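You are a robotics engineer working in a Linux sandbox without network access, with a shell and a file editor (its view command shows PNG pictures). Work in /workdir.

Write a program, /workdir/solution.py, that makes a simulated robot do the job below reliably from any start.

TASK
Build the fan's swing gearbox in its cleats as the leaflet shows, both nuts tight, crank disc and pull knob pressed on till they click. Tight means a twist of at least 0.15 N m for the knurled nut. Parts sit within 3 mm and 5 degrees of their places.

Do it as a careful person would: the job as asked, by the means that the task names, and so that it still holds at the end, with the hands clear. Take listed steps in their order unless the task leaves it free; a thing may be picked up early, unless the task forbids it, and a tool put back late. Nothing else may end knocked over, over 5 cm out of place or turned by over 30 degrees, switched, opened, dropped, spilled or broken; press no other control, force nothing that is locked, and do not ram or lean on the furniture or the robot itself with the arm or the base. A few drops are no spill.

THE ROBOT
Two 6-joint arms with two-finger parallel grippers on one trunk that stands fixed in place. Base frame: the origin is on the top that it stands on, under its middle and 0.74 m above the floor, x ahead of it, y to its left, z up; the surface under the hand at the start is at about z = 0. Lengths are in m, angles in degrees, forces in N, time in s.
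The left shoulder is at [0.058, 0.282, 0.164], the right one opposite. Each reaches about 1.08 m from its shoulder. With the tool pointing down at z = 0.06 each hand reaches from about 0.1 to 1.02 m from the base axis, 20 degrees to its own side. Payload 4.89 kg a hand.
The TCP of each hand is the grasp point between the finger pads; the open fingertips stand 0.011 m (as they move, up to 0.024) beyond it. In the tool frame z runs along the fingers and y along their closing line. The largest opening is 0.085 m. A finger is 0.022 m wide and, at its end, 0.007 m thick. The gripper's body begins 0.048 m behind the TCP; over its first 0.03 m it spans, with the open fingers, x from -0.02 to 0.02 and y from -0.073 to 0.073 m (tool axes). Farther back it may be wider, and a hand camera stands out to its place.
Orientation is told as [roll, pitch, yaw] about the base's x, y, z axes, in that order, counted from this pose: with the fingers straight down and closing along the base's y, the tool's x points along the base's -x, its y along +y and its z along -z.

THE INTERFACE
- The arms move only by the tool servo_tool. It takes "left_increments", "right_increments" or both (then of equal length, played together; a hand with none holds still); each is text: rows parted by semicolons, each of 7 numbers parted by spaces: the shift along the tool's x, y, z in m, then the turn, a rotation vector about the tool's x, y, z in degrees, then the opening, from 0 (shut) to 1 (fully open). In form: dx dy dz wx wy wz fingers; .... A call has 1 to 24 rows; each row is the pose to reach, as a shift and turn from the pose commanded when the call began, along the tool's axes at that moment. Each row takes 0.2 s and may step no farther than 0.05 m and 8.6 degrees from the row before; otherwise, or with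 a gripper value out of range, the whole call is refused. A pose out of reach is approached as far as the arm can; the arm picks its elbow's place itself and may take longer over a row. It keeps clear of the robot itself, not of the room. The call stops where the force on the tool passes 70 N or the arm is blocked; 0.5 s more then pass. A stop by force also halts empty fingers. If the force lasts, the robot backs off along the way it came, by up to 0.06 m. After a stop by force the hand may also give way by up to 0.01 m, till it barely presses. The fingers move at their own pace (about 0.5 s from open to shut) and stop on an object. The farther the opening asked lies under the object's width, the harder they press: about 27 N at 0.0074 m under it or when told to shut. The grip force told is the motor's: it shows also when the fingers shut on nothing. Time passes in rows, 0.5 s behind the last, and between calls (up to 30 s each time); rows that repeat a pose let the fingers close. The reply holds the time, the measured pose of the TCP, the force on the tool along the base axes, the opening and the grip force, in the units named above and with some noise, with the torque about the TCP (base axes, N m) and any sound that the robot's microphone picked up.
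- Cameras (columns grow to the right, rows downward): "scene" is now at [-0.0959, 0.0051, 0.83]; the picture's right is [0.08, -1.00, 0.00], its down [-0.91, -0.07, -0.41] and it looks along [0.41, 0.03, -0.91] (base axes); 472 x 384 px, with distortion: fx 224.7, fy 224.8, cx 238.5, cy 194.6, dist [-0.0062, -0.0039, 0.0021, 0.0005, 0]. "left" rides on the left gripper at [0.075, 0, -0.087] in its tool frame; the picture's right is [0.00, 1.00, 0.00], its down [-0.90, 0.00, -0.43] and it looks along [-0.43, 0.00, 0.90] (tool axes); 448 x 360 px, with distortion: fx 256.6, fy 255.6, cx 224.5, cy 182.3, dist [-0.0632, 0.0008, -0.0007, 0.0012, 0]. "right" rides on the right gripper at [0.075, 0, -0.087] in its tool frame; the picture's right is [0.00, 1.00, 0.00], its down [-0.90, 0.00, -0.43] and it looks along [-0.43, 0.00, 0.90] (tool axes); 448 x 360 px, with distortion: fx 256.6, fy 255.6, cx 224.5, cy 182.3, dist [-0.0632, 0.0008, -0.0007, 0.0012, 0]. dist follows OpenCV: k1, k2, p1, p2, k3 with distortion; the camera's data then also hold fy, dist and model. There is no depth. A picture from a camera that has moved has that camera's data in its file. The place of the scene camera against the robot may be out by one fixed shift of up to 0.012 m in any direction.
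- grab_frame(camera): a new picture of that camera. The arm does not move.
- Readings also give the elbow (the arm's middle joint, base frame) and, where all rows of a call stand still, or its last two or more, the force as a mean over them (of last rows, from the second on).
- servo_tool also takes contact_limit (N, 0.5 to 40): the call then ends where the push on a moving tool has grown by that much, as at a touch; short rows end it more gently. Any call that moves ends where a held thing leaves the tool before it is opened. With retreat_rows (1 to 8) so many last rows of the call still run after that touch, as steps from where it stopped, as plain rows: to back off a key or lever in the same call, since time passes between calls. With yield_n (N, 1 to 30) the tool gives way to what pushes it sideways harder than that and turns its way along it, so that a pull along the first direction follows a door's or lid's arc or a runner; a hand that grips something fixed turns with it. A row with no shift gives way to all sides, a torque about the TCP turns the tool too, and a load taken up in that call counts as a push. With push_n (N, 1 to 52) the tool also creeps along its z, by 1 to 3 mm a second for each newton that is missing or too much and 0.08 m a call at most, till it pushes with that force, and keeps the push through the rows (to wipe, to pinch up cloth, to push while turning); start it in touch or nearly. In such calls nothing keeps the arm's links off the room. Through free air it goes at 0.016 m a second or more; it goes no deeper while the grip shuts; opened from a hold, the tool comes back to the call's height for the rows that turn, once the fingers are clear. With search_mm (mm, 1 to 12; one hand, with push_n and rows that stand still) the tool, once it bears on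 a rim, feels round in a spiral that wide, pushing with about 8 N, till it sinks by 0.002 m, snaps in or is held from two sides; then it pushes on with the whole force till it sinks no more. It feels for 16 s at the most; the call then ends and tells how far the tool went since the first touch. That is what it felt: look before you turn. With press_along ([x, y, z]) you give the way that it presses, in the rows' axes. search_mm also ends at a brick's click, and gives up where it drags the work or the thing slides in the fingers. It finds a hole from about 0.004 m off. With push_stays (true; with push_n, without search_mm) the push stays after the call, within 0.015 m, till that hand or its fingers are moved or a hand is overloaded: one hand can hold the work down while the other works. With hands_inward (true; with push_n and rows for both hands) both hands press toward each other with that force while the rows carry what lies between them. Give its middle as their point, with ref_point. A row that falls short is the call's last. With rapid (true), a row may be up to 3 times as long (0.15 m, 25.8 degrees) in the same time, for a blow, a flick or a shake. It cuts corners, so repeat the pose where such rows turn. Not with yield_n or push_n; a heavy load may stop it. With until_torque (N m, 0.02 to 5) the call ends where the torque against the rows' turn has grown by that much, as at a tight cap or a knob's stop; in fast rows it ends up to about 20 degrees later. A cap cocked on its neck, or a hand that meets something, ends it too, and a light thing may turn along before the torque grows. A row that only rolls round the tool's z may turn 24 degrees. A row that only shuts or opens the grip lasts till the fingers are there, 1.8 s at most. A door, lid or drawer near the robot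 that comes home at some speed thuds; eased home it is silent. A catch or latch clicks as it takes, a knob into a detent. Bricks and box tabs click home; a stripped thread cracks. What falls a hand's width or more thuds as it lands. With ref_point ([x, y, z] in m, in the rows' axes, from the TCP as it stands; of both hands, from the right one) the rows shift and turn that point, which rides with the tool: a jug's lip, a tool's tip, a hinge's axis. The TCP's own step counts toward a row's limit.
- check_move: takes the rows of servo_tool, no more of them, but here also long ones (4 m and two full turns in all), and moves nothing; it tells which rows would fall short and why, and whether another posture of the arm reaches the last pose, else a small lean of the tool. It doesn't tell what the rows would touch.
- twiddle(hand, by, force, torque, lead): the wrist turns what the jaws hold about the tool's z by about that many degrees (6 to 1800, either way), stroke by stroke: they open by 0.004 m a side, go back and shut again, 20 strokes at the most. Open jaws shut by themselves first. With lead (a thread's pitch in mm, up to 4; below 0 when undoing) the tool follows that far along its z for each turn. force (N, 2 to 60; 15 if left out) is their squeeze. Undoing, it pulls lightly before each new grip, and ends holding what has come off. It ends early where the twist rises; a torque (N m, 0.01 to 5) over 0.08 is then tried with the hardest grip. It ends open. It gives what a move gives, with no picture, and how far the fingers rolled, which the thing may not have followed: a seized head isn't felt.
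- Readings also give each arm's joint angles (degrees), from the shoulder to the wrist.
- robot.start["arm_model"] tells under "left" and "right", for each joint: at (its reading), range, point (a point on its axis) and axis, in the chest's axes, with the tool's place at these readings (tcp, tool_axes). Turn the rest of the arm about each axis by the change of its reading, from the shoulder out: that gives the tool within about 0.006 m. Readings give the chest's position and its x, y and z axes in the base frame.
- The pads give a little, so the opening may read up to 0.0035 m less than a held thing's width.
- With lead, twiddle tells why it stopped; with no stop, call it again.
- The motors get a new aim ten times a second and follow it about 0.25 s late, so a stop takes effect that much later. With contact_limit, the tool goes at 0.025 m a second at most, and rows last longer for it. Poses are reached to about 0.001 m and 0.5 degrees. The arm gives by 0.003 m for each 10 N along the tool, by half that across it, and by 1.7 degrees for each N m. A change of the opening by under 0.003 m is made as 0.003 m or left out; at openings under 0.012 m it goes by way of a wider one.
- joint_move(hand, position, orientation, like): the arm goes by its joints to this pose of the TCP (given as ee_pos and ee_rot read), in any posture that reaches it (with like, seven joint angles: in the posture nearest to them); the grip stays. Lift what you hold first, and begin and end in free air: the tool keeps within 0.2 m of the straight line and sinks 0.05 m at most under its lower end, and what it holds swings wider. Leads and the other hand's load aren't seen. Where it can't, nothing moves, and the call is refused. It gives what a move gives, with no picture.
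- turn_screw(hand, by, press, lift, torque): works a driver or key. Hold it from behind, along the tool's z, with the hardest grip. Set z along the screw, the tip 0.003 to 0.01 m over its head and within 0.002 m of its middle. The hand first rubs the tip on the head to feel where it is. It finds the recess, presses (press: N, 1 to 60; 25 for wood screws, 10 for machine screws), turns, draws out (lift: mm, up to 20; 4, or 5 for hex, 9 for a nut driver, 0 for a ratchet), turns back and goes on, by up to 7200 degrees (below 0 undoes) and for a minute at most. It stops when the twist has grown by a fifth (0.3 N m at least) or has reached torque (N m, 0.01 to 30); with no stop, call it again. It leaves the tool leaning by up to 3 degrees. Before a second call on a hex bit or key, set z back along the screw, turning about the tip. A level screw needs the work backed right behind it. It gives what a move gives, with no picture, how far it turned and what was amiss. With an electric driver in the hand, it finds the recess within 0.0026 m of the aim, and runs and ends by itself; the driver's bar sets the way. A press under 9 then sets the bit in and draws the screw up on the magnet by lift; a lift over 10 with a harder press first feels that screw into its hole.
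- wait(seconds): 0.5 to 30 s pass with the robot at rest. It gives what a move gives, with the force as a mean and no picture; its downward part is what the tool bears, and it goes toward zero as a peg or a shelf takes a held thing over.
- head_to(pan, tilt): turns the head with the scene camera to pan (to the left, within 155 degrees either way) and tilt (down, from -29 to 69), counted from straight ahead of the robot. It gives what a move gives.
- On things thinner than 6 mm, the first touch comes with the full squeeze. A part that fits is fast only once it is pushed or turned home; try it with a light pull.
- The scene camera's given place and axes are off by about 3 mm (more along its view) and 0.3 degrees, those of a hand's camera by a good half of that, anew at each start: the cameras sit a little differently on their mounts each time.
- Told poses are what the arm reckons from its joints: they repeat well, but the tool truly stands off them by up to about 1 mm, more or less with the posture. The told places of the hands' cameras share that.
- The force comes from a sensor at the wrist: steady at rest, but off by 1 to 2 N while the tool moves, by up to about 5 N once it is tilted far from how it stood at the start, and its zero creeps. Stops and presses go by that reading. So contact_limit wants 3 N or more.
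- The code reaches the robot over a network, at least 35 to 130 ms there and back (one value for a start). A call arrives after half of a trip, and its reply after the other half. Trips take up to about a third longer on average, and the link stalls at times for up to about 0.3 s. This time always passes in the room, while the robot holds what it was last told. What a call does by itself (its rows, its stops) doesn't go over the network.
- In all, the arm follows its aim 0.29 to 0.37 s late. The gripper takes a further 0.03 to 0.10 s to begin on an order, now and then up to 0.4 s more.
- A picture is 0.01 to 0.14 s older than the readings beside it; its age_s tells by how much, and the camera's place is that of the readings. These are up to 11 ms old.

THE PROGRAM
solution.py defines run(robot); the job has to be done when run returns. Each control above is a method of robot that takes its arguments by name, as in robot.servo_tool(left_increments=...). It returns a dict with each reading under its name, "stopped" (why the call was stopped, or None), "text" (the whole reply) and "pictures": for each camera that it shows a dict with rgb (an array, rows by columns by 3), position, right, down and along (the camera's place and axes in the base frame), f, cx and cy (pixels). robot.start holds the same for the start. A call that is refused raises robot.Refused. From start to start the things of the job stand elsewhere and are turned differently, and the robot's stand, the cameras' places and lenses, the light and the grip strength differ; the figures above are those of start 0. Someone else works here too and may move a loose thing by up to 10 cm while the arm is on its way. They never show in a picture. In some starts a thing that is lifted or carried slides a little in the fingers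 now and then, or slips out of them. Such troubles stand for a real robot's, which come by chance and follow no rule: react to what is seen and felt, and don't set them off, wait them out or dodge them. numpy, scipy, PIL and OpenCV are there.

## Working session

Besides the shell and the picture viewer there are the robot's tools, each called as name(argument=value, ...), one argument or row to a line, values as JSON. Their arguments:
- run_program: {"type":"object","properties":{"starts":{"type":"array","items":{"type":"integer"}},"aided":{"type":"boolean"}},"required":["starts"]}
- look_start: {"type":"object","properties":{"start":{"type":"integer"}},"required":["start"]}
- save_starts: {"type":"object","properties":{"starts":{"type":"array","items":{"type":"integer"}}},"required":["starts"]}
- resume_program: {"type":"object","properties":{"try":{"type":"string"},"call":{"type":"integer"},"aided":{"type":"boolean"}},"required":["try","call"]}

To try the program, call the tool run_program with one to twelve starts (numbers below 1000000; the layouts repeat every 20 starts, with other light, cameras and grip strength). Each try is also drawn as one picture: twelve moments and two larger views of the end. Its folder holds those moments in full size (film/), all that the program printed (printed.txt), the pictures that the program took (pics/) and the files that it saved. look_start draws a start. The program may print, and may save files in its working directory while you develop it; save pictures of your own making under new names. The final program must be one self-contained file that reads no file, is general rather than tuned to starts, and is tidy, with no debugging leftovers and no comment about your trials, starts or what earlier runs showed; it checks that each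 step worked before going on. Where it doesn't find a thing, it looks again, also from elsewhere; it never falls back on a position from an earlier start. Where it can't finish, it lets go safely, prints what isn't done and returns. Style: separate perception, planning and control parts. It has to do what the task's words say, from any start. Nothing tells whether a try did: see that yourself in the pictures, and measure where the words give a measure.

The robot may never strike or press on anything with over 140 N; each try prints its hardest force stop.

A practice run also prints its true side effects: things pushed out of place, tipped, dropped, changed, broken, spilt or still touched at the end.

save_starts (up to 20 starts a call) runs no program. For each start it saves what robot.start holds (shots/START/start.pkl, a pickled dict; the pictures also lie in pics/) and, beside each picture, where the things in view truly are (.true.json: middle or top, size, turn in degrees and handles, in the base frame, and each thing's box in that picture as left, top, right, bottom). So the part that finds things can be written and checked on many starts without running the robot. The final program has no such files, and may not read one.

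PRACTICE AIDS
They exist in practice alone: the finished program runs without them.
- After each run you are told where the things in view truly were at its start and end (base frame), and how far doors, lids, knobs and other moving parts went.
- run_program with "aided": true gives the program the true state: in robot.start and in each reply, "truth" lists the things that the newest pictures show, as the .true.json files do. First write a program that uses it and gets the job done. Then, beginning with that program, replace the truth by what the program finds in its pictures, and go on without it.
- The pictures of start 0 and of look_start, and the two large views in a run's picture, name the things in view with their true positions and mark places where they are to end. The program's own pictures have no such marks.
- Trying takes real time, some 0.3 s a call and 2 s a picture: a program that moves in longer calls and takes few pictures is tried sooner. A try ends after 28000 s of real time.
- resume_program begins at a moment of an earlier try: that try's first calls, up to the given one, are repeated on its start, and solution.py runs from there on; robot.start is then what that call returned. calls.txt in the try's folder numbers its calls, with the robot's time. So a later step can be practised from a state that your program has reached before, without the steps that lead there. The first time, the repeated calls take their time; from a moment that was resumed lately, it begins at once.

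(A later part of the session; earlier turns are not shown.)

```bash
cd /workdir; python dev/odd.py runs/041_start* | grep -v "rearrange None" | cut -c1-170 | grep -v "^$" | awk '/== /{skip=($2 ~ /107/)} !skip' | head -70; echo; sed -n '/built pinion/,$p' runs/041_start107/log.txt | cut -c1-170 | head -120; tail -12 runs/041_start109/log.txt | cut -c1-150
```

```text
== runs/041_start100
 379 v073 still_there False call 316
 379 v073 take False worm wheel yaw -90 -> -90 lean 0 -> 0 hold [ 3.5  0.  34.6] grip 16/13 sp 12 cost 5.3 w 27.5 call 316
 379 v073 put_aside None call 316
 388 v076 confirm worm wheel 3 None
 388 v076 discover {'wheel5': [260, 130]} gone []
 495 v096 misfit clutch ring [-0.5 -0.3  0. ] 0.3deg e0.46 c0.67 case [ 0.1 -0.1] 0.2
1134 v147 misfit crank disc [-0.  -0.3  0. ] 4.3deg e0.48 c0.66 case [-0.3  0.2] 0.4
== runs/041_start101
== runs/041_start102
== runs/041_start103
 331 v062 confirm pinion spindle 3 None
 347 v067 discover {} gone []
 365 v072 discover {'spindle4': [276, 210]} gone []
1205 v155   descend True foot [17.5  0.  49.5] F [0.4 0.1 1.4]
1212 v156   descend True foot [17.4  0.1 49.2] F [0.8 0.3 1. ]
1217 v157   descend True foot [17.6  1.2 50. ] F [0.6 0.2 1.2]
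1224 v158   descend False foot [17.9 -0.4 43.6] F [ 0.4 -0.7  5.8]
== runs/041_start104
 179 v029 misfit worm shaft [ 0.1 -1.3  0.2] 0.5deg e0.70 c0.64 case [0.2 0. ] -0.0
 466 v084   load d [-0.2 -0.  -0. ] [ 0.1  0.  -0. ] e0.44 est [286.5 219.7  23.9] yaw 0.0 tilt 0.2
== runs/041_start105
== runs/041_start106
 825 v116 take False knurled nut yaw -0 -> -0 lean 15 -> 15 hold [-2.1  0.  27.6] grip 22.7/8 sp 12 cost 1.5 w 35.1 call 785
 825 v116 put_aside None call 785
 835 v119 confirm knurled nut 3 None
 835 v119 discover {'nut9': [269, -314]} gone []
1121 v139   descend True foot [17.7  0.3 49.6] F [-0.6 -0.7  1.5]
1127 v140   descend True foot [17.7  0.4 49.2] F [-0.4 -0.4  0.1]
1133 v141   descend True foot [17.9  1.8 50.1] F [-0.7 -0.5  1.2]
1142 v142   descend False foot [18.5 -1.3 43. ] F [-1.4 -0.4  2.8]
== runs/041_start108
 456 v085    >> servo_tool 374 ['stopped in row 20 (left hand): the held thing left the tool; the commanded pose is now the measured one']
 456 v085 lower False call 374
 459 v085 put_aside None call 377
 469 v088 misfit clutch ring None case [-0.1 -0.1] -0.0
 480 v092 misfit clutch ring None case [-0.   0.2] -0.0
 490 v096   perched clutch ring [ 278.2 -138.    63.6] tilt 62 yaw -165 e0.56 m1.55 merit 1.70 0 True
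 490 v096 discover {'ring6': [308, -15]} gone []
 512 v099   perched clutch ring [308.6 -14.6  27.8] tilt 1 yaw -16 e0.91 m2.21 merit 2.61 1 False
== runs/041_start109
 358 v069 misfit pinion spindle [ 0.3 -0.9  0.9] 1.0deg e0.69 c0.79 case [0.2 0.1] -0.0
== runs/041_start110
 251 v046   slid True 1.00 m0.83 est [222.4  -2.4  63.3] yaw 89.9 tilt 0.2
== runs/041_start90

 460 v086 built pinion spindle call 354
 469 v089 confirm worm wheel 3 [217.1 219.8  24. ] yaw 0.0 tilt 0.0 e0.67 c0.77 b0.85
 484 v091   load d [ 0.  0. -0.] [-0.1  0.  -0. ] e0.64 est [217.  219.8  24. ] yaw -0.0 tilt 0.1 
 487 v091 take True worm wheel yaw -90 -> -90 lean 0 -> 0 hold [ 3.5  0.  34.6] grip 16/13 sp 12 cost 5.3 w 16.1 call 376
 487 v092   slid True 0.00 m0.81 est [216.8 219.9  50.9] yaw -0.0 tilt 0.1 
 490 v092    >> servo_tool 379 ['stopped in row 13 (left hand): the held thing left the tool; the commanded pose is now the measured one']
 490 v092 lower False call 379
 493 v092 put_aside None call 382
 503 v095 misfit worm wheel None case [ 0.  -0.1] 0.0 
 514 v099 misfit worm wheel None case [-0.  -0.1] -0.0 
 525 v103   perched worm wheel [ 290.9 -129.2   68.3] tilt 91 yaw 46 e0.04 m1.04 merit 0.00 0 True 
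 525 v103 discover {'wheel5': [299, 100]} gone []
 551 v106   perched worm wheel [298.9 100.3  31.2] tilt 4 yaw 45 e0.66 m1.83 merit 2.22 1 False 
 551 v106 confirm worm wheel 3 [298.1  99.8  39. ] yaw -15.0 tilt 180.0 e0.64 c0.81 b0.94
 588 v108   load d [-0.2 -0.   0. ] [-0.  0.  0.] e0.50 est [298.1 100.8  39.1] yaw -29.9 tilt 179.6 
 590 v108 take True worm wheel yaw 90 -> 90 lean 30 -> 60 hold [-2.4  0.  15.2] grip 29/6 sp 12 cost 4.7 w 28.8 call 465
 592 v108    >> servo_tool 467 ['stopped in row 4 (left hand): the held thing left the tool; the commanded pose is now the measured one']
 592 v108 set_down False call 467
 595 v108 put_aside None call 470
 595 v108 rearrange None call 470
 605 v111 misfit worm wheel None case [0.  0.1] 0.0 
 616 v115 misfit worm wheel None case [-0.   0.1] -0.0 
 627 v119   perched worm wheel [ 250.5 -311.    33. ] tilt 135 yaw -16 e0.00 m1.00 merit 0.00 0 False 
 627 v119 discover {'wheel5': [296, 101, 180]} gone []
 652 v122   perched worm wheel [294.5 101.4  31.8] tilt 163 yaw 56 e0.80 m2.01 merit 2.40 1 False 
 652 v122 confirm worm wheel 3 [296.2 100.6  39. ] yaw -75.0 tilt 180.0 e0.67 c0.81 b0.88
 691 v123 take False worm wheel yaw 90 -> 90 lean 30 -> 60 hold [-2.4  0.  15.2] grip 29/6 sp 12 cost 4.7 w 40.8 call 555
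 691 v123 put_aside None call 555
 691 v123 rearrange None call 555
 700 v126   perched worm wheel [299.8  92.5  32.6] tilt 111 yaw 7 e0.00 m0.00 merit 0.15 0 False 
 700 v126 confirm worm wheel 3 None
 700 v126 discover {'wheel5': [266, 158, 180]} gone []
 722 v129   perched worm wheel [265.3 159.2  31.5] tilt 164 yaw -156 e0.79 m1.99 merit 2.38 1 False 
 722 v129 confirm worm wheel 3 [266.8 158.9  39. ] yaw 120.0 tilt 180.0 e0.63 c0.81 b0.88
 758 v131   load d [ 0. -0.  0.] [-0. -0. -0.] e0.59 est [267.3 159.2  39. ] yaw 6.7 tilt 180.0 
 761 v131 take True worm wheel yaw -60 -> -60 lean 50 -> 40 hold [ 0.8  0.  16. ] grip 29/6 sp 12 cost 7.4 w 28.8 call 627
 776 v131 rearrange None call 634
 785 v134   perched worm wheel [325.5  43.1  42.8] tilt 116 yaw -26 e0.65 m1.71 merit 2.01 1 False 
 785 v134 confirm worm wheel 3 [330.1  36.6  38.3] yaw 120.1 tilt 90.0 e0.72 c0.61 b0.98
 806 v134 take False worm wheel yaw 120 -> 120 lean 50 -> 40 hold [ 3.9  0.  24. ] grip 29/6 sp 12 cost 6.8 w 41.3 call 658
 806 v134 put_aside None call 658
 806 v134 rearrange None call 658
 815 v137   perched worm wheel [326.1  43.   39.3] tilt 90 yaw 120 e0.76 m1.96 merit 2.30 1 False 
 815 v137 confirm worm wheel 3 [330.1  36.4  38.4] yaw 120.0 tilt 90.0 e0.73 c0.62 b0.98
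 837 v137 take False worm wheel yaw 120 -> 120 lean 50 -> 40 hold [ 3.9 -0.  24. ] grip 29/6 sp 12 cost 6.8 w 40.8 call 679
 837 v137 put_aside None call 679
 837 v137 rearrange None call 679
 846 v140   perched worm wheel [325.9  43.   39.2] tilt 90 yaw 116 e0.75 m1.94 merit 2.28 1 False 
 846 v140 confirm worm wheel 3 [330.2  36.5  38.3] yaw 119.8 tilt 90.0 e0.73 c0.61 b0.97
 867 v140 take False worm wheel yaw 120 -> 120 lean 50 -> 40 hold [ 3.9  0.  24. ] grip 29/6 sp 12 cost 6.8 w 40.8 call 700
 867 v140 put_aside None call 700
 867 v140 rearrange None call 700
 876 v143   perched worm wheel [326.   43.1  39.3] tilt 90 yaw 118 e0.78 m1.97 merit 2.30 1 False 
 876 v143 confirm worm wheel 3 [330.1  36.6  38.3] yaw 120.1 tilt 90.0 e0.75 c0.60 b0.98
 897 v143 take False worm wheel yaw 120 -> 120 lean 50 -> 40 hold [ 3.9  0.  24. ] grip 29/6 sp 12 cost 6.8 w 40.8 call 721
 897 v143 put_aside None call 721
 897 v143 rearrange None call 721
 905 v146   perched worm wheel [325.8  43.1  39.3] tilt 90 yaw 114 e0.75 m1.95 merit 2.29 1 False 
 905 v146 confirm worm wheel 3 [329.8  36.5  38.3] yaw 120.3 tilt 90.0 e0.73 c0.62 b0.98
 926 v146 take False worm wheel yaw 120 -> 120 lean 50 -> 40 hold [ 3.9  0.  24. ] grip 29/6 sp 12 cost 6.8 w 40.8 call 745
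 926 v146 put_aside None call 745
 926 v146 rearrange None call 745
 935 v149   perched worm wheel [325.9  43.4  39.3] tilt 90 yaw 120 e0.76 m1.95 merit 2.28 1 False 
 935 v149 confirm worm wheel 3 [330.   36.8  38.3] yaw 120.2 tilt 90.0 e0.73 c0.60 b0.98
 955 v149 take False worm wheel yaw 120 -> 120 lean 50 -> 40 hold [ 3.9  0.  24. ] grip 29/6 sp 12 cost 6.8 w 41.3 call 766
 955 v149 put_aside None call 766
 955 v149 rearrange None call 766
 958 v149 worm shaft, bearing block, bearing block, large crank gear, pinion spindle, Stopped: the worm wheel would not go on.
Not done: worm wheel, clutch ring, cover, knurled nut, knurled nut, crank disc, pull knob.

1094 v140 built crank disc call 910
1102 v143 confirm pull knob 3 [ 217.1 -219.9   24.4] yaw 0.0 tilt 0.0 e0.77 c0.86 b0.99
1115 v145   load d [0.1 0.1 0. ] [-0.3 -0.1  0. ] e0.76 est [ 217.1 -220.4   24.6] yaw 0.0 tilt 0.3 
1118 v145 take True pull knob yaw 0 -> 0 lean 0 -> 0 hold [ 0.  0. 44.] grip 18.9/24 sp 12 cost 0.0 w 18.9 call 933
1118 v146   slid True 0.00 m0.71 est [ 216.7 -220.4   51.6] yaw 0.1 tilt 0.3 
1123 v147   slid True 0.00 m0.49 est [241.1 -25.2  91.6] yaw 0.0 tilt 0.3 
1129 v147   descend False foot [-10.1   0.2  47.4] F [-0.4 -0.6  2.1]
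1132 v147    >> servo_tool 942 ['heard: snap']
1146 v150 misfit pull knob [0.1 0.2 0.6] 0.5deg e0.65 c0.58 case [-0.1 -0. ] 0.3 
1146 v150 built pull knob call 956
1150 v150 worm shaft, bearing block, bearing block, large crank gear, pinion spindle, worm wheel, clutch ring, cover, knurled nut, knurled nut, crank 
```

View /workdir/runs/041_start109/film.png

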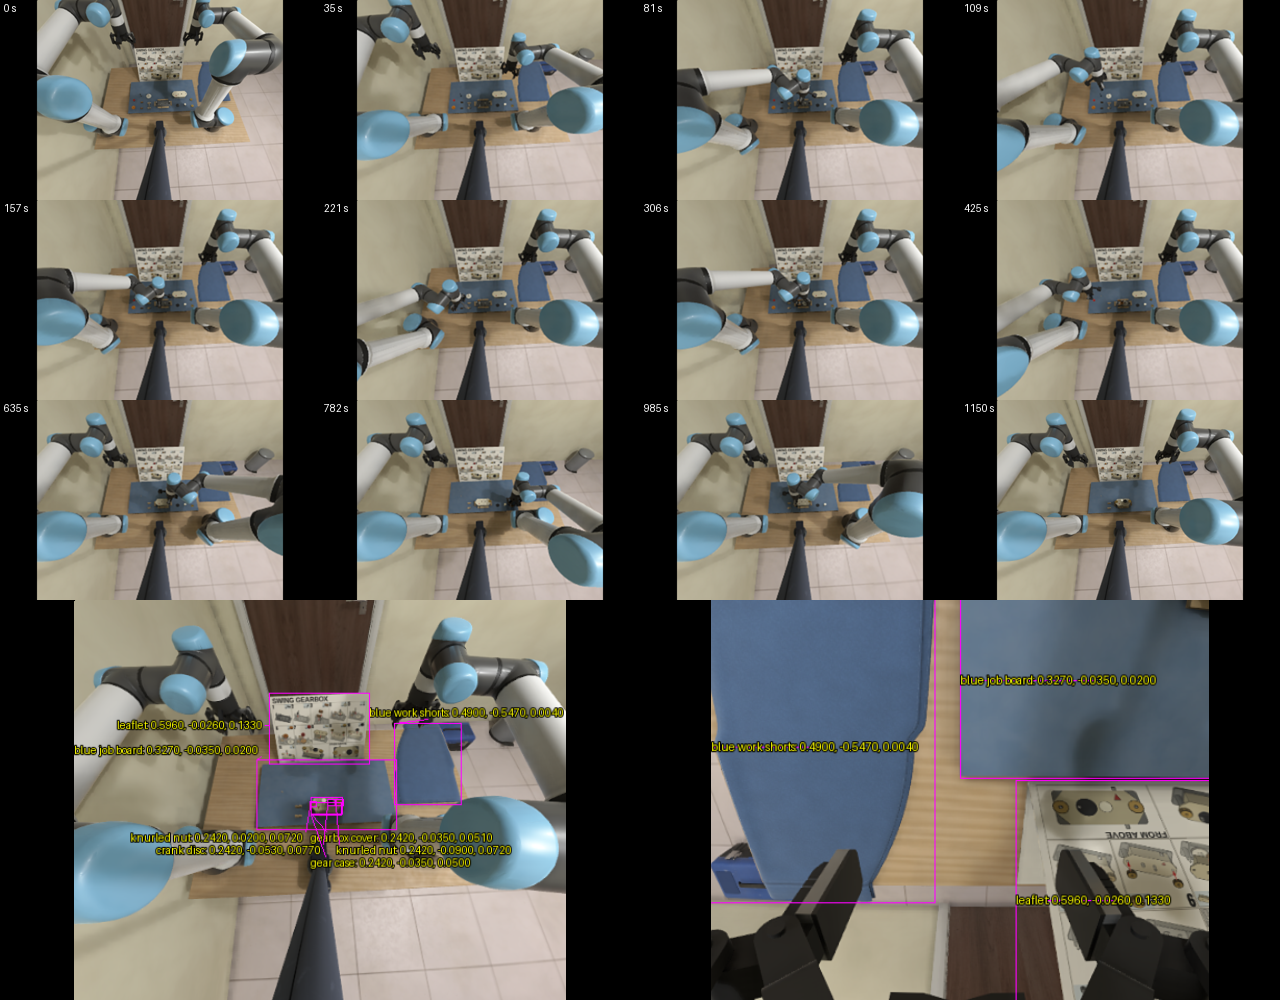

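```bash
cd /workdir && ls dev dev/src && wc -l dev/src/*.py && cat dev/src/6_job.py
```

```text
dev:
base.py
bench_drops.py
brief.py
build.sh
cases.py
common.py
drops.py
e1.py
e10.py
e11.py
e12.py
e2.py
e3.py
e4.py
e5.py
e6.py
e7.py
e8.py
e9.py
ed.py
final_v9.py
fitcase.py
fitparts.py
geo.py
inject.py
inject_any.py
inject_case.py
inject_drops.py
margins.py
margins2.py
mont.py
odd.py
off.py
plot.py
righting.py
src
src_v1
src_v2
src_v3
src_v4
src_v5
src_v6
src_v7
src_v8
src_v9
state.py
story.py
wrap.py

dev/src:
1_geometry.py
2_models.py
3_perception.py
4_planning.py
5_control.py
6_job.py
  305 dev/src/1_geometry.py
  198 dev/src/2_models.py
  605 dev/src/3_perception.py
  239 dev/src/4_planning.py
  109 dev/src/5_control.py
  447 dev/src/6_job.py
 1903 total
# ======================================================================================================================
# The job
# ======================================================================================================================

NUT_PITCH = 0.8
NUT_TORQUE = 0.25   # N m aimed at
NUT_TIGHT = 0.19    # N m that will do, with a margin over what is asked
MAX_SLIDE = 2.2     # in the fingers, beyond which a part is set down and taken anew
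TRIES = 10
FEELING = [(0, 0), (0, 0), (1, 0), (-1, 0), (0, 1), (0, -1), (2, 1), (-2, -1), (-1, 2), (1, -2), (2, -1), (-2, 1)]


class Builder:
    """Works through the leaflet, one arm at a time; the other waits over its end of the board."""

    def __init__(self, robot):
        self.arms = [Arm(robot, "left"), Arm(robot, "right")]
        self.arm = None
        self.bench = None
        self.frames = {}    # for each arm, where it reckons the cleats to be
        self.held = None    # the load of the working arm
        self.done = []

    # ---- Getting about

    @property
    def floor(self):
        return self.bench.top + HEADROOM

    def route(self, goal):
        """A way to the goal, over everything, that the arm can go; None if there is none."""
        arm, hanging, places = self.arm, hand(round(min(self.arm.width, FULLY_OPEN))).corners, ()
        if self.held:
            hanging = np.vstack([hanging, hanging_points(self.held)])
            places = detour(self.bench, Body(self.held.shape, goal @ self.held.pose), arm.aim.p, goal.p)
        for way in routes(arm.aim, goal, hanging, self.floor, places):
            if all(self.bench.has_room(pose, arm.links.elbow(pose)) for pose in way[1:]) and arm.reaches(*way):
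                return way
        return None

    def travel(self, goal):
        way = self.route(goal)
        return way is not None and not self.arm.move(*way, step=20 if self.held else 40)

    def open_to(self, opening):
        """Sets the empty fingers, high enough for their tips, which come forward as they close."""
        too_low = self.floor - self.arm.aim(hand(round(opening)).corners)[:, 2].min()
        if too_low > 2:
            self.arm.rise(too_low, step=20)
        self.arm.set_fingers(opening)

    def park(self):
        side = self.bench.cleats.pose.p[1] + self.arm.sign * 300
        if not any(self.travel(Pose(tool_axes(0), np.array([x, side, 300.0]))) for x in (430, 480, 380)):
            raise Unfinished(f"the {self.arm.side} arm cannot get out of the way")

    def use(self, arm):
        if arm is not self.arm:
            if self.arm:
                self.park()
            self.arm = arm
            self.bench.shift_to(self.frames.get(arm, self.bench.cleats.pose))

    @property
    def other_arm(self):
        return self.arms[self.arm is self.arms[0]]

    def arms_for(self, place):
        """Both arms, first the one on whose side a place lies."""
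        return self.arms if place[1] > self.bench.case.pose.p[1] else self.arms[::-1]

    # ---- Looking

    def look(self):
        return self.arm.look(self.bench.spots(8))

    def look_at(self, target, yaws, distance=55, leans=(0, 15, 30)):
        """Pictures of a target from those of the yaws that the arm can reach."""
        if self.arm.opening < FULLY_OPEN:
            self.arm.set_fingers(FULLY_OPEN)
        yaws = sorted(yaws, reverse=tool_yaw(self.arm.aim) > 0)
        return [self.look() for yaw in yaws
                if any(self.travel(pose) for pose in view_poses(target, yaw, distance, self.floor, leans))]

    def survey(self, distance=170):
        """Pictures of the working arm's half of the board."""
        frame, views = self.bench.cleats.pose, []
        toward = self.arm.sign * np.sign(frame.R[1, 0])
        for x, y, yaw in ((70, 50, 0), (100, 160, -30), (210, 140, 40), (225, 45, 0), (160, 40, -60)):
            views += self.look_at(frame([toward * x, y, 0]), [yaw * self.arm.sign], distance, (8, 20, 30))
        return views

    def find_bench(self):
        """Looks down from high up, farther and farther out, till the case shows."""
        table, views = grid(placed(z=20), (150, 600), (-280, 280), 8), []
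        for arm in self.arms:
            arm.set_fingers(FULLY_OPEN)
        for x, y in ((300, 220), (450, 130), (300, 60), (520, 300)):
            for arm in self.arms:
                aside = Pose(tool_axes(0), np.array([430, arm.sign * 290, max(320, arm.pose.p[2])]))
                if arm.reaches(aside):
                    arm.move(aside)
            for arm in self.arms:
                aside, pose = arm.aim, Pose(tool_axes(0, (0, 15, 0)), np.array([x, arm.sign * y, 310.0]))
                if arm.reaches(pose) and not arm.move(pose):
                    views.append(arm.look(table))
                    arm.move(aside)
            pose = find_case(views) if views else None
            if pose:
                return Bench(pose)
        raise Unfinished("the case was not found")

    def feel_board(self):
        """The board's height, by a touch of the shut fingers on a bare spot."""
        arm, bench = self.arm, self.bench
        self.open_to(0)
        for spot in free_spots(bench, bench.case.pose([0, 0, 0]) + [60, arm.sign * 30, 0], 15):
            if self.travel(Pose(tool_axes(0), spot + (fingertip(0) + 40) * UP)):
                touched = arm.descend(34, 5, step=3) or arm.descend(12, 4, step=0.7)
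                height = arm.pose.p[2] - fingertip(0)
                arm.rise(70, step=20)
                if touched and abs(height - bench.level) < 3:
                    return height
        raise Unfinished("the board is not where it seemed")

    def prepare(self):
        """Finds the case and the parts, and calibrates each arm with its camera."""
        self.bench = bench = self.find_bench()
        for arm in self.arms[::-1]:
            self.use(arm)
            views = self.look_at(bench.case.pose([0, 0, 15]), (-70, 0, 70), 90)
            views += self.look_at(bench.case.pose([0, 0, 15]), (0,), 105, (22,))
            bench.shift_to(calibrate(views, bench.case.pose))
            wide = self.survey()
            bench.shift_to(calibrate(views + wide, bench.case.pose))
            bench.discover(wide)
            self.frames[arm] = calibrate(views + wide, bench.case.pose, self.feel_board())
            bench.shift_to(self.frames[arm])
            bench.before = views, bench.case.pose

    def measure(self, step, arm):
        """Measures a loose part from close by, and notes what has moved around it. None if the arm gets no view."""
        self.use(arm)
        views = self.look_at(self.bench.loose[step].centre, (-50, 0, 50))
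        if len(views) < 2:
            return None
        found = self.bench.confirm(views, step) is not None
        self.bench.discover(views)
        return found and step in self.bench.loose

    def locate(self, step):
        """Finds and measures the step's part, searching ever more closely if it is not where it was."""
        bench, surveys = self.bench, 0
        if bench.is_lost(step):
            place = np.array([*bench.dropped[step][:2], bench.level + 15])
            self.use(self.arms_for(place)[0])
            bench.discover(self.look_at(place, (-75, -25, 25, 75)) or [self.look()], step)
        for _ in range(16):
            if step in bench.loose:
                near, far = self.arms_for(bench.loose[step].centre)
                found = self.measure(step, near)
                if found or (found is None and self.measure(step, far)):
                    return
            elif surveys < 6:
                if surveys % 2:
                    self.use(self.other_arm)
                if surveys == 2:
                    bench.dropped.setdefault(step, bench.seat(step).p)
                bench.discover(self.survey((170, 140, 115)[surveys // 2]), step if surveys >= 2 else None)
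                surveys += 1
        raise Unfinished(f"the {step.part.name} was not found")

    def shows_seated(self, step, proud, yaws, fell):
        """Looks at the case and notes where the step's part is. True if on its seat, or at most `proud` over it."""
        bench = self.bench
        views = self.look_at(bench.case.pose([0, 0, 25]), yaws)
        if not views:
            raise Unfinished("the case cannot be looked at")
        bench.loose.pop(step, None)
        bench.fitted.pop(step, None)
        bench.follow_case(views)
        body, seat = bench.on_seat(views, step, fell), bench.seat(step)
        if body is None:
            bench.dropped.setdefault(step, seat.p)
            return False
        shift, angle = body.pose.off(seat.at_height(min(body.pose.p[2], seat.p[2] + proud)))
        right = shift < 2.2 and angle < 4.5
        (bench.fitted if right else bench.loose)[step] = body
        if right:
            bench.before = views, bench.case.pose
        return right

    def sits(self, step, proud=0.0):
        """Whether the part is seen on its seat, at a first look or at a second one from other sides."""
        fell = self.bench.is_lost(step)
        return any(self.shows_seated(step, proud, yaws, fell) for yaws in ((-50, 0, 50), (-80, -25, 25, 80)))

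    # ---- Handling

    def first_in_reach(self, grasps):
        """The first of the grasps whose pick and put the working arm reaches."""
        known = {}

        def in_reach(pose):
            key = tuple(np.round([*pose.p / 10, *pose.R[:2].ravel() * 10]))
            if key not in known:
                known[key] = self.route(pose) is not None
            return known[key]

        return next((grasp for grasp in grasps if in_reach(grasp.pick) and in_reach(grasp.put)), None)

    def holds(self):
        return self.held.grip.fits(self.arm.width)

    def let_go(self, opening):
        self.arm.set_fingers(opening)
        self.held = None
        self.arm.rise(12, step=3)
        self.arm.rise(max(0, self.floor + fingertip(0) - self.arm.pose.p[2]), step=20)

    def still_there(self, step):
        """A last look from over the part, since it may have been moved while the arm was on its way."""
        views, known = [self.look()], self.bench.loose[step]
        others = self.bench.bodies(without=known)
        body = Body(known.shape, known.pose)
        fit(views, [body], (1, 1, 0.1, 0, 0, 1), others)
        return edge_support(views, body, others) > 0.3 and gap(body.pose.p, known.pose.p) < 2.5 \
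            and not has_gone(views, step.part, known)

    def take(self, step, grasp, wary=True):
        """Takes the part and lifts it. False if it was not there to be taken, or did not stay in the fingers."""
        arm, bench, body, grip = self.arm, self.bench, self.bench.loose[step], grasp.grip
        opening = grip.width + grasp.spare
        self.open_to(opening)
        near = backed_off(grasp.pick)
        above = near.shifted(max(1, self.floor - near(hand(round(opening)).corners)[:, 2].min()) * UP)
        if not self.travel(above) or (wary and not self.still_there(step)):
            return False
        touched = arm.move(near, backed_off(grasp.pick, 1), step=3, contact_limit=6)
        if touched or not arm.settle(grasp.pick, grasp.hold.p):
            bench.missed.append(grasp.pick)
            arm.move(near, step=5)
            self.let_go(opening)
            return False
        hold = arm.pose.inverse() @ body.pose
        arm.set_fingers(grip.width - 9)
        if not grip.fits(arm.width):
            bench.missed.append(grasp.pick)
            self.let_go(max(arm.width + RELEASE_SPARE, opening))
            return False
        if grip.across is not None:  # Flat faces square up between the pads.
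            hold = Pose(grasp.hold.R, hold.p)
        self.held = Load(self.look(), step, grip, hold.shifted([0, -hold(grip.pads)[1], 0]))
        del bench.loose[step]
        bench.dropped.pop(step, None)
        return not arm.rise(12, step=3) and not arm.move(arm.aim.shifted(15 * UP)) and self.holds()

    def holds_well(self):
        """Whether the part still sits in the fingers about as it was gripped."""
        return self.holds() and self.held.follow(self.look()) and np.linalg.norm(self.held.slid) < MAX_SLIDE

    def lower(self, step, goal):
        """Lowers the held part onto its seat, feeling round where it does not go in at once."""
        arm, part = self.arm, step.part
        rest = goal.shifted(part.proud * UP)
        over = part.lead - part.proud + 3
        if not self.holds_well() or not self.travel(rest.shifted((over + 8) * UP) @ self.held.pose.inverse()):
            return False
        for x, y in FEELING:
            if not self.holds_well():
                return False
            hold = self.held.pose
            arm.settle(rest.shifted([x, y, over]) @ hold.inverse(), hold.p)
            unloaded = arm.force[2]
            arm.descend(over + 1.5, part.push, step=0.7 if over < 22 else 1.5)
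            left = arm.pose(hold.p)[2] - rest.p[2]
            if left < 1.3 and arm.force[2] - unloaded < part.push:
                return self.holds()
            arm.move(arm.aim.at_height(arm.pose.p[2] + over + 2 - left), step=3)
        return False

    def set_down(self, step, goal):
        """Sets the held part down on the board by touch."""
        arm, hold = self.arm, self.held.pose
        if not self.travel(goal.shifted(25 * UP) @ hold.inverse()) or not self.holds():
            return False
        arm.descend(15, 5, step=3) or arm.descend(18, 4)
        self.bench.loose[step] = Body(step.part.shape, goal)
        if arm.aim.tilt < 150 or not goal.upright:  # Let go like that, it may well topple.
            self.bench.dropped[step] = goal.p
        self.let_go(self.held.grip.width + PICK_SPARE)
        return True

    def put_aside(self, step):
        """Frees the hand, or notes where the part has left it."""
        arm, bench, shape = self.arm, self.bench, step.part.shape
        if self.held and self.holds():
            pose = arm.pose @ self.held.pose
            axes = turn(z=pose.yaw) if pose.tilt < 40 else pose.R
            spots = free_spots(bench, pose.p + [80, arm.sign * 40, 0], shape.radius)
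            if any(self.holds() and self.set_down(step, placed(*spot) @ shape.resting(axes)) for spot in spots):
                return
            if self.holds():
                raise Unfinished(f"there is no place to set the {step.part.name} down")
        if self.held:
            bench.dropped[step] = (arm.pose @ self.held.pose)(shape.centre)
            self.let_go(max(arm.width, self.held.grip.width) + RELEASE_SPARE)

    def move_away(self, step, side):
        """Moves a loose part to a free spot on one side of the case. False if the working arm has no way to do so."""
        bench, body = self.bench, self.bench.loose[step]
        spots = free_spots(bench, bench.case.pose.p + [90, side * 70, 0], body.shape.radius, without=body)
        spots = [spot for spot in spots if self.arms_for(spot)[0].sign == side][:3]
        grasp = self.first_in_reach(moving_grasps(bench, step, spots, side)) if spots else None
        if grasp and not (self.take(step, grasp) and self.set_down(step, grasp.goal)):
            self.put_aside(step)
        return grasp is not None

    def rearrange(self, step):
        """Makes way for a part that cannot go straight to its seat: moves it to a free spot, or else a neighbour."""
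        bench, arm, place = self.bench, self.arm, self.bench.loose[step].centre
        seated = Body(step.part.shape, bench.seat(step))
        side = arm.sign if any(self.route(pose) for pose, _ in holding_poses(seated, step.part.grip)) else -arm.sign
        if self.move_away(step, side):
            return
        near = sorted((gap(body.centre, place) - body.shape.radius, LEAFLET.index(other))
                      for other, body in bench.loose.items() if other is not step)
        options = [(LEAFLET[index], arm) for distance, index in near if distance < 50]
        for other, mover in options + [(step, self.other_arm)]:
            if other in bench.loose and self.measure(other, mover) and self.move_away(other, side):
                if bench.is_lost(other):
                    self.locate(other)
                return
        if step in bench.loose:
            raise Unfinished(f"the {step.part.name} cannot be taken where it lies")

    # ---- Fastening

    def tighten(self, step):
        """Runs a nut down till it stops against the torque; one that binds early is backed off and started anew."""
        arm, part, seat = self.arm, step.part, self.bench.seat(step)
        width, proud = part.grip.width, self.bench.fitted[step].pose.p[2] - seat.p[2]
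        self.open_to(width + PICK_SPARE)
        nut = self.bench.fitted[step]
        grasps = sorted(picks(self.bench, nut, part.grip, holding_poses(nut, part.grip)), key=lambda pick: pick.cost)
        pose = next((grasp.pick for grasp in grasps if self.travel(grasp.pick.shifted(25 * UP))), None)
        tight = False
        if pose and not arm.descend(24, 6, step=3):
            for _ in range(8):
                arm.settle(Pose(pose.R, seat(part.grip.pads) + (proud + fingertip(width) - part.grip.depth) * UP))
                rolled, twist = arm.twiddle(1080, NUT_PITCH, NUT_TORQUE, width + 8)
                proud = max(0.0, proud - rolled / 360 * NUT_PITCH)
                tight = twist >= NUT_TIGHT
                if tight and proud < 2.5:
                    break
                if tight:
                    arm.twiddle(-(part.proud - proud) / NUT_PITCH * 360 - 90, -NUT_PITCH, 2 * NUT_TORQUE, width + 8)
                    proud, tight = part.proud, False
        self.let_go(width + PICK_SPARE)
        return tight

    def press(self, most):
        """Presses down by short steps till a part clicks, or the push reaches `most`."""
        arm, unloaded = self.arm, self.arm.force[2]
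        for _ in range(int(most / 5) + 3):
            if arm.clicked or arm.force[2] - unloaded > most:
                break
            arm.move(arm.aim.shifted(-2 * UP), step=1)
        arm.move(arm.aim.at_height(arm.pose.p[2]), step=2)

    def press_on_top(self, step):
        """Presses a part home with the shut fingertips, beside the crank pin where there is one."""
        arm = self.arm
        top = self.bench.seat(step)([-4, 0, 13.8] if step.part is CRANK_DISC else [0, 0, 30])
        self.open_to(0)
        if self.travel(Pose(tool_axes(wrapped(self.bench.case.pose.yaw + 90, 180)), top + (fingertip(0) + 12) * UP)):
            if arm.descend(14, 5):
                self.press(40)
            arm.rise(30)
        return arm.clicked

    # ---- The steps

    def bring(self, step, wary):
        """One try at bringing a measured part to its seat. A snap fit is pressed before the fingers let it go."""
        part = step.part
        grasp = self.first_in_reach(fitting_grasps(self.bench, step))
        if grasp is None:
            self.rearrange(step)
        elif self.take(step, grasp, wary) and self.lower(step, grasp.goal):
            if part.fastening == "snap":
                self.press(22)
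            self.bench.loose[step] = Body(part.shape, self.bench.seat(step))
            self.let_go(part.grip.width + RELEASE_SPARE)
        else:
            self.put_aside(step)

    def seat_part(self, step):
        """Brings the part to its seat, again and again till it is seen to sit there."""
        bench, part = self.bench, step.part
        for attempt in range(TRIES):
            if not bench.is_near_seat(step):
                self.locate(step)
            self.arm.clicked = False
            self.bring(step, wary=attempt < TRIES / 2)
            if (bench.is_near_seat(step) or bench.is_lost(step)) and self.sits(step, part.proud):
                return
            if self.arm.clicked and part.fastening == "snap":
                raise Unfinished(f"the {part.name} has clicked but does not sit right")
        raise Unfinished(f"the {part.name} would not go on")

    def fasten(self, step):
        """Makes a seated part fast, if it is one that is and has not clicked yet."""
        part = step.part
        if not part.fastening or (part.fastening == "snap" and self.arm.clicked):
            return
        make_fast = self.tighten if part.fastening == "thread" else self.press_on_top
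        if not any(make_fast(step) for _ in range(3)):
            raise Unfinished(f"the {part.name} could not be made fast")
        if not self.sits(step):
            raise Unfinished(f"the {part.name} is fast but does not sit right")

    def build(self):
        self.prepare()
        for step in LEAFLET:
            self.seat_part(step)
            self.fasten(step)
            self.done.append(step)
            print(f"{step.part.name}: fitted")

    def withdraw(self):
        """Leaves the hands empty and clear of the work."""
        if self.held:
            self.put_aside(self.held.step)
        if self.arm:
            self.park()


def run(robot):
    builder = Builder(robot)
    for stage in (builder.build, builder.withdraw):
        try:
            stage()
        except (Unfinished, robot.Refused) as trouble:
            print(f"Stopped: {trouble}.")
    left = [step.part.name for step in LEAFLET if step not in builder.done]
    print("Not done: " + ", ".join(left) + "." if left else "The gearbox is built.")
```

```bash
cd /workdir && ls runs/041_start107 | head -20; tail -80 runs/041_start107/log.txt | cut -c1-220
```

```text
calls.txt
film
film.png
log.txt
pics
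printed.txt
solution.py
start.pkl
v000.pkl
v001.pkl
v002.pkl
v003.pkl
v004.pkl
v005.pkl
v006.pkl
v007.pkl
v008.pkl
v009.pkl
v010.pkl
v011.pkl
 402 v073   descend False foot [17.7 -0.   5.8] F [0.4 1.  1.7]
 415 v076 misfit large crank gear [-0.2 -0.3  0.4] 0.2deg e0.71 c0.90 case [0.3 0.1] -0.0 
 415 v076 built large crank gear call 313
 424 v079 confirm pinion spindle 3 [326.9 159.7  24. ] yaw -0.0 tilt 0.0 e0.69 c0.64 b1.00
 434 v081   load d [ 0.1 -0.2 -0. ] [ 0.3 -0.  -0. ] e0.67 est [327.1 159.4  24.1] yaw 0.0 tilt 0.3 
 436 v081 take True pinion spindle yaw 60 -> 60 lean 0 -> 0 hold [ 0.   0.  58.1] grip 6/38 sp 12 cost 1.1 w 6.0 call 335
 436 v082   slid True 0.00 m0.81 est [327.1 159.5  51.3] yaw 0.0 tilt 0.3 
 442 v083   slid True 0.00 m0.58 est [242.6 -25.6  48.1] yaw -0.0 tilt 0.1 
 447 v083   descend False foot [-10.1   0.    5.1] F [-0.1  1.3  1.7]
 460 v086 misfit pinion spindle [ 0.  -0.2  1.1] 0.2deg e0.65 c0.71 case [ 0.2 -0.2] 0.0 
 460 v086 built pinion spindle call 354
 469 v089 confirm worm wheel 3 [217.1 219.8  24. ] yaw 0.0 tilt 0.0 e0.67 c0.77 b0.85
 484 v091   load d [ 0.  0. -0.] [-0.1  0.  -0. ] e0.64 est [217.  219.8  24. ] yaw -0.0 tilt 0.1 
 487 v091 take True worm wheel yaw -90 -> -90 lean 0 -> 0 hold [ 3.5  0.  34.6] grip 16/13 sp 12 cost 5.3 w 16.1 call 376
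 487 v092   slid True 0.00 m0.81 est [216.8 219.9  50.9] yaw -0.0 tilt 0.1 
 490 v092    >> servo_tool 379 ['stopped in row 13 (left hand): the held thing left the tool; the commanded pose is now the measured one']
 490 v092 lower False call 379
 493 v092 put_aside None call 382
 503 v095 misfit worm wheel None case [ 0.  -0.1] 0.0 
 514 v099 misfit worm wheel None case [-0.  -0.1] -0.0 
 525 v103   perched worm wheel [ 290.9 -129.2   68.3] tilt 91 yaw 46 e0.04 m1.04 merit 0.00 0 True 
 525 v103 discover {'wheel5': [299, 100]} gone []
 551 v106   perched worm wheel [298.9 100.3  31.2] tilt 4 yaw 45 e0.66 m1.83 merit 2.22 1 False 
 551 v106 confirm worm wheel 3 [298.1  99.8  39. ] yaw -15.0 tilt 180.0 e0.64 c0.81 b0.94
 588 v108   load d [-0.2 -0.   0. ] [-0.  0.  0.] e0.50 est [298.1 100.8  39.1] yaw -29.9 tilt 179.6 
 590 v108 take True worm wheel yaw 90 -> 90 lean 30 -> 60 hold [-2.4  0.  15.2] grip 29/6 sp 12 cost 4.7 w 28.8 call 465
 592 v108    >> servo_tool 467 ['stopped in row 4 (left hand): the held thing left the tool; the commanded pose is now the measured one']
 592 v108 set_down False call 467
 595 v108 put_aside None call 470
 595 v108 rearrange None call 470
 605 v111 misfit worm wheel None case [0.  0.1] 0.0 
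 616 v115 misfit worm wheel None case [-0.   0.1] -0.0 
 627 v119   perched worm wheel [ 250.5 -311.    33. ] tilt 135 yaw -16 e0.00 m1.00 merit 0.00 0 False 
 627 v119 discover {'wheel5': [296, 101, 180]} gone []
 652 v122   perched worm wheel [294.5 101.4  31.8] tilt 163 yaw 56 e0.80 m2.01 merit 2.40 1 False 
 652 v122 confirm worm wheel 3 [296.2 100.6  39. ] yaw -75.0 tilt 180.0 e0.67 c0.81 b0.88
 691 v123 take False worm wheel yaw 90 -> 90 lean 30 -> 60 hold [-2.4  0.  15.2] grip 29/6 sp 12 cost 4.7 w 40.8 call 555
 691 v123 put_aside None call 555
 691 v123 rearrange None call 555
 700 v126   perched worm wheel [299.8  92.5  32.6] tilt 111 yaw 7 e0.00 m0.00 merit 0.15 0 False 
 700 v126 confirm worm wheel 3 None
 700 v126 discover {'wheel5': [266, 158, 180]} gone []
 722 v129   perched worm wheel [265.3 159.2  31.5] tilt 164 yaw -156 e0.79 m1.99 merit 2.38 1 False 
 722 v129 confirm worm wheel 3 [266.8 158.9  39. ] yaw 120.0 tilt 180.0 e0.63 c0.81 b0.88
 758 v131   load d [ 0. -0.  0.] [-0. -0. -0.] e0.59 est [267.3 159.2  39. ] yaw 6.7 tilt 180.0 
 761 v131 take True worm wheel yaw -60 -> -60 lean 50 -> 40 hold [ 0.8  0.  16. ] grip 29/6 sp 12 cost 7.4 w 28.8 call 627
 776 v131 rearrange None call 634
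 785 v134   perched worm wheel [325.5  43.1  42.8] tilt 116 yaw -26 e0.65 m1.71 merit 2.01 1 False 
 785 v134 confirm worm wheel 3 [330.1  36.6  38.3] yaw 120.1 tilt 90.0 e0.72 c0.61 b0.98
 806 v134 take False worm wheel yaw 120 -> 120 lean 50 -> 40 hold [ 3.9  0.  24. ] grip 29/6 sp 12 cost 6.8 w 41.3 call 658
 806 v134 put_aside None call 658
 806 v134 rearrange None call 658
 815 v137   perched worm wheel [326.1  43.   39.3] tilt 90 yaw 120 e0.76 m1.96 merit 2.30 1 False 
 815 v137 confirm worm wheel 3 [330.1  36.4  38.4] yaw 120.0 tilt 90.0 e0.73 c0.62 b0.98
 837 v137 take False worm wheel yaw 120 -> 120 lean 50 -> 40 hold [ 3.9 -0.  24. ] grip 29/6 sp 12 cost 6.8 w 40.8 call 679
 837 v137 put_aside None call 679
 837 v137 rearrange None call 679
 846 v140   perched worm wheel [325.9  43.   39.2] tilt 90 yaw 116 e0.75 m1.94 merit 2.28 1 False 
 846 v140 confirm worm wheel 3 [330.2  36.5  38.3] yaw 119.8 tilt 90.0 e0.73 c0.61 b0.97
 867 v140 take False worm wheel yaw 120 -> 120 lean 50 -> 40 hold [ 3.9  0.  24. ] grip 29/6 sp 12 cost 6.8 w 40.8 call 700
 867 v140 put_aside None call 700
 867 v140 rearrange None call 700
 876 v143   perched worm wheel [326.   43.1  39.3] tilt 90 yaw 118 e0.78 m1.97 merit 2.30 1 False 
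 876 v143 confirm worm wheel 3 [330.1  36.6  38.3] yaw 120.1 tilt 90.0 e0.75 c0.60 b0.98
 897 v143 take False worm wheel yaw 120 -> 120 lean 50 -> 40 hold [ 3.9  0.  24. ] grip 29/6 sp 12 cost 6.8 w 40.8 call 721
 897 v143 put_aside None call 721
 897 v143 rearrange None call 721
 905 v146   perched worm wheel [325.8  43.1  39.3] tilt 90 yaw 114 e0.75 m1.95 merit 2.29 1 False 
 905 v146 confirm worm wheel 3 [329.8  36.5  38.3] yaw 120.3 tilt 90.0 e0.73 c0.62 b0.98
 926 v146 take False worm wheel yaw 120 -> 120 lean 50 -> 40 hold [ 3.9  0.  24. ] grip 29/6 sp 12 cost 6.8 w 40.8 call 745
 926 v146 put_aside None call 745
 926 v146 rearrange None call 745
 935 v149   perched worm wheel [325.9  43.4  39.3] tilt 90 yaw 120 e0.76 m1.95 merit 2.28 1 False 
 935 v149 confirm worm wheel 3 [330.   36.8  38.3] yaw 120.2 tilt 90.0 e0.73 c0.60 b0.98
 955 v149 take False worm wheel yaw 120 -> 120 lean 50 -> 40 hold [ 3.9  0.  24. ] grip 29/6 sp 12 cost 6.8 w 41.3 call 766
 955 v149 put_aside None call 766
 955 v149 rearrange None call 766
 958 v149 worm shaft, bearing block, bearing block, large crank gear, pinion spindle, Stopped: the worm wheel would not go on.
Not done: worm wheel, clutch ring, cover, knurled nut, knurled nut, crank disc, pull knob.
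```

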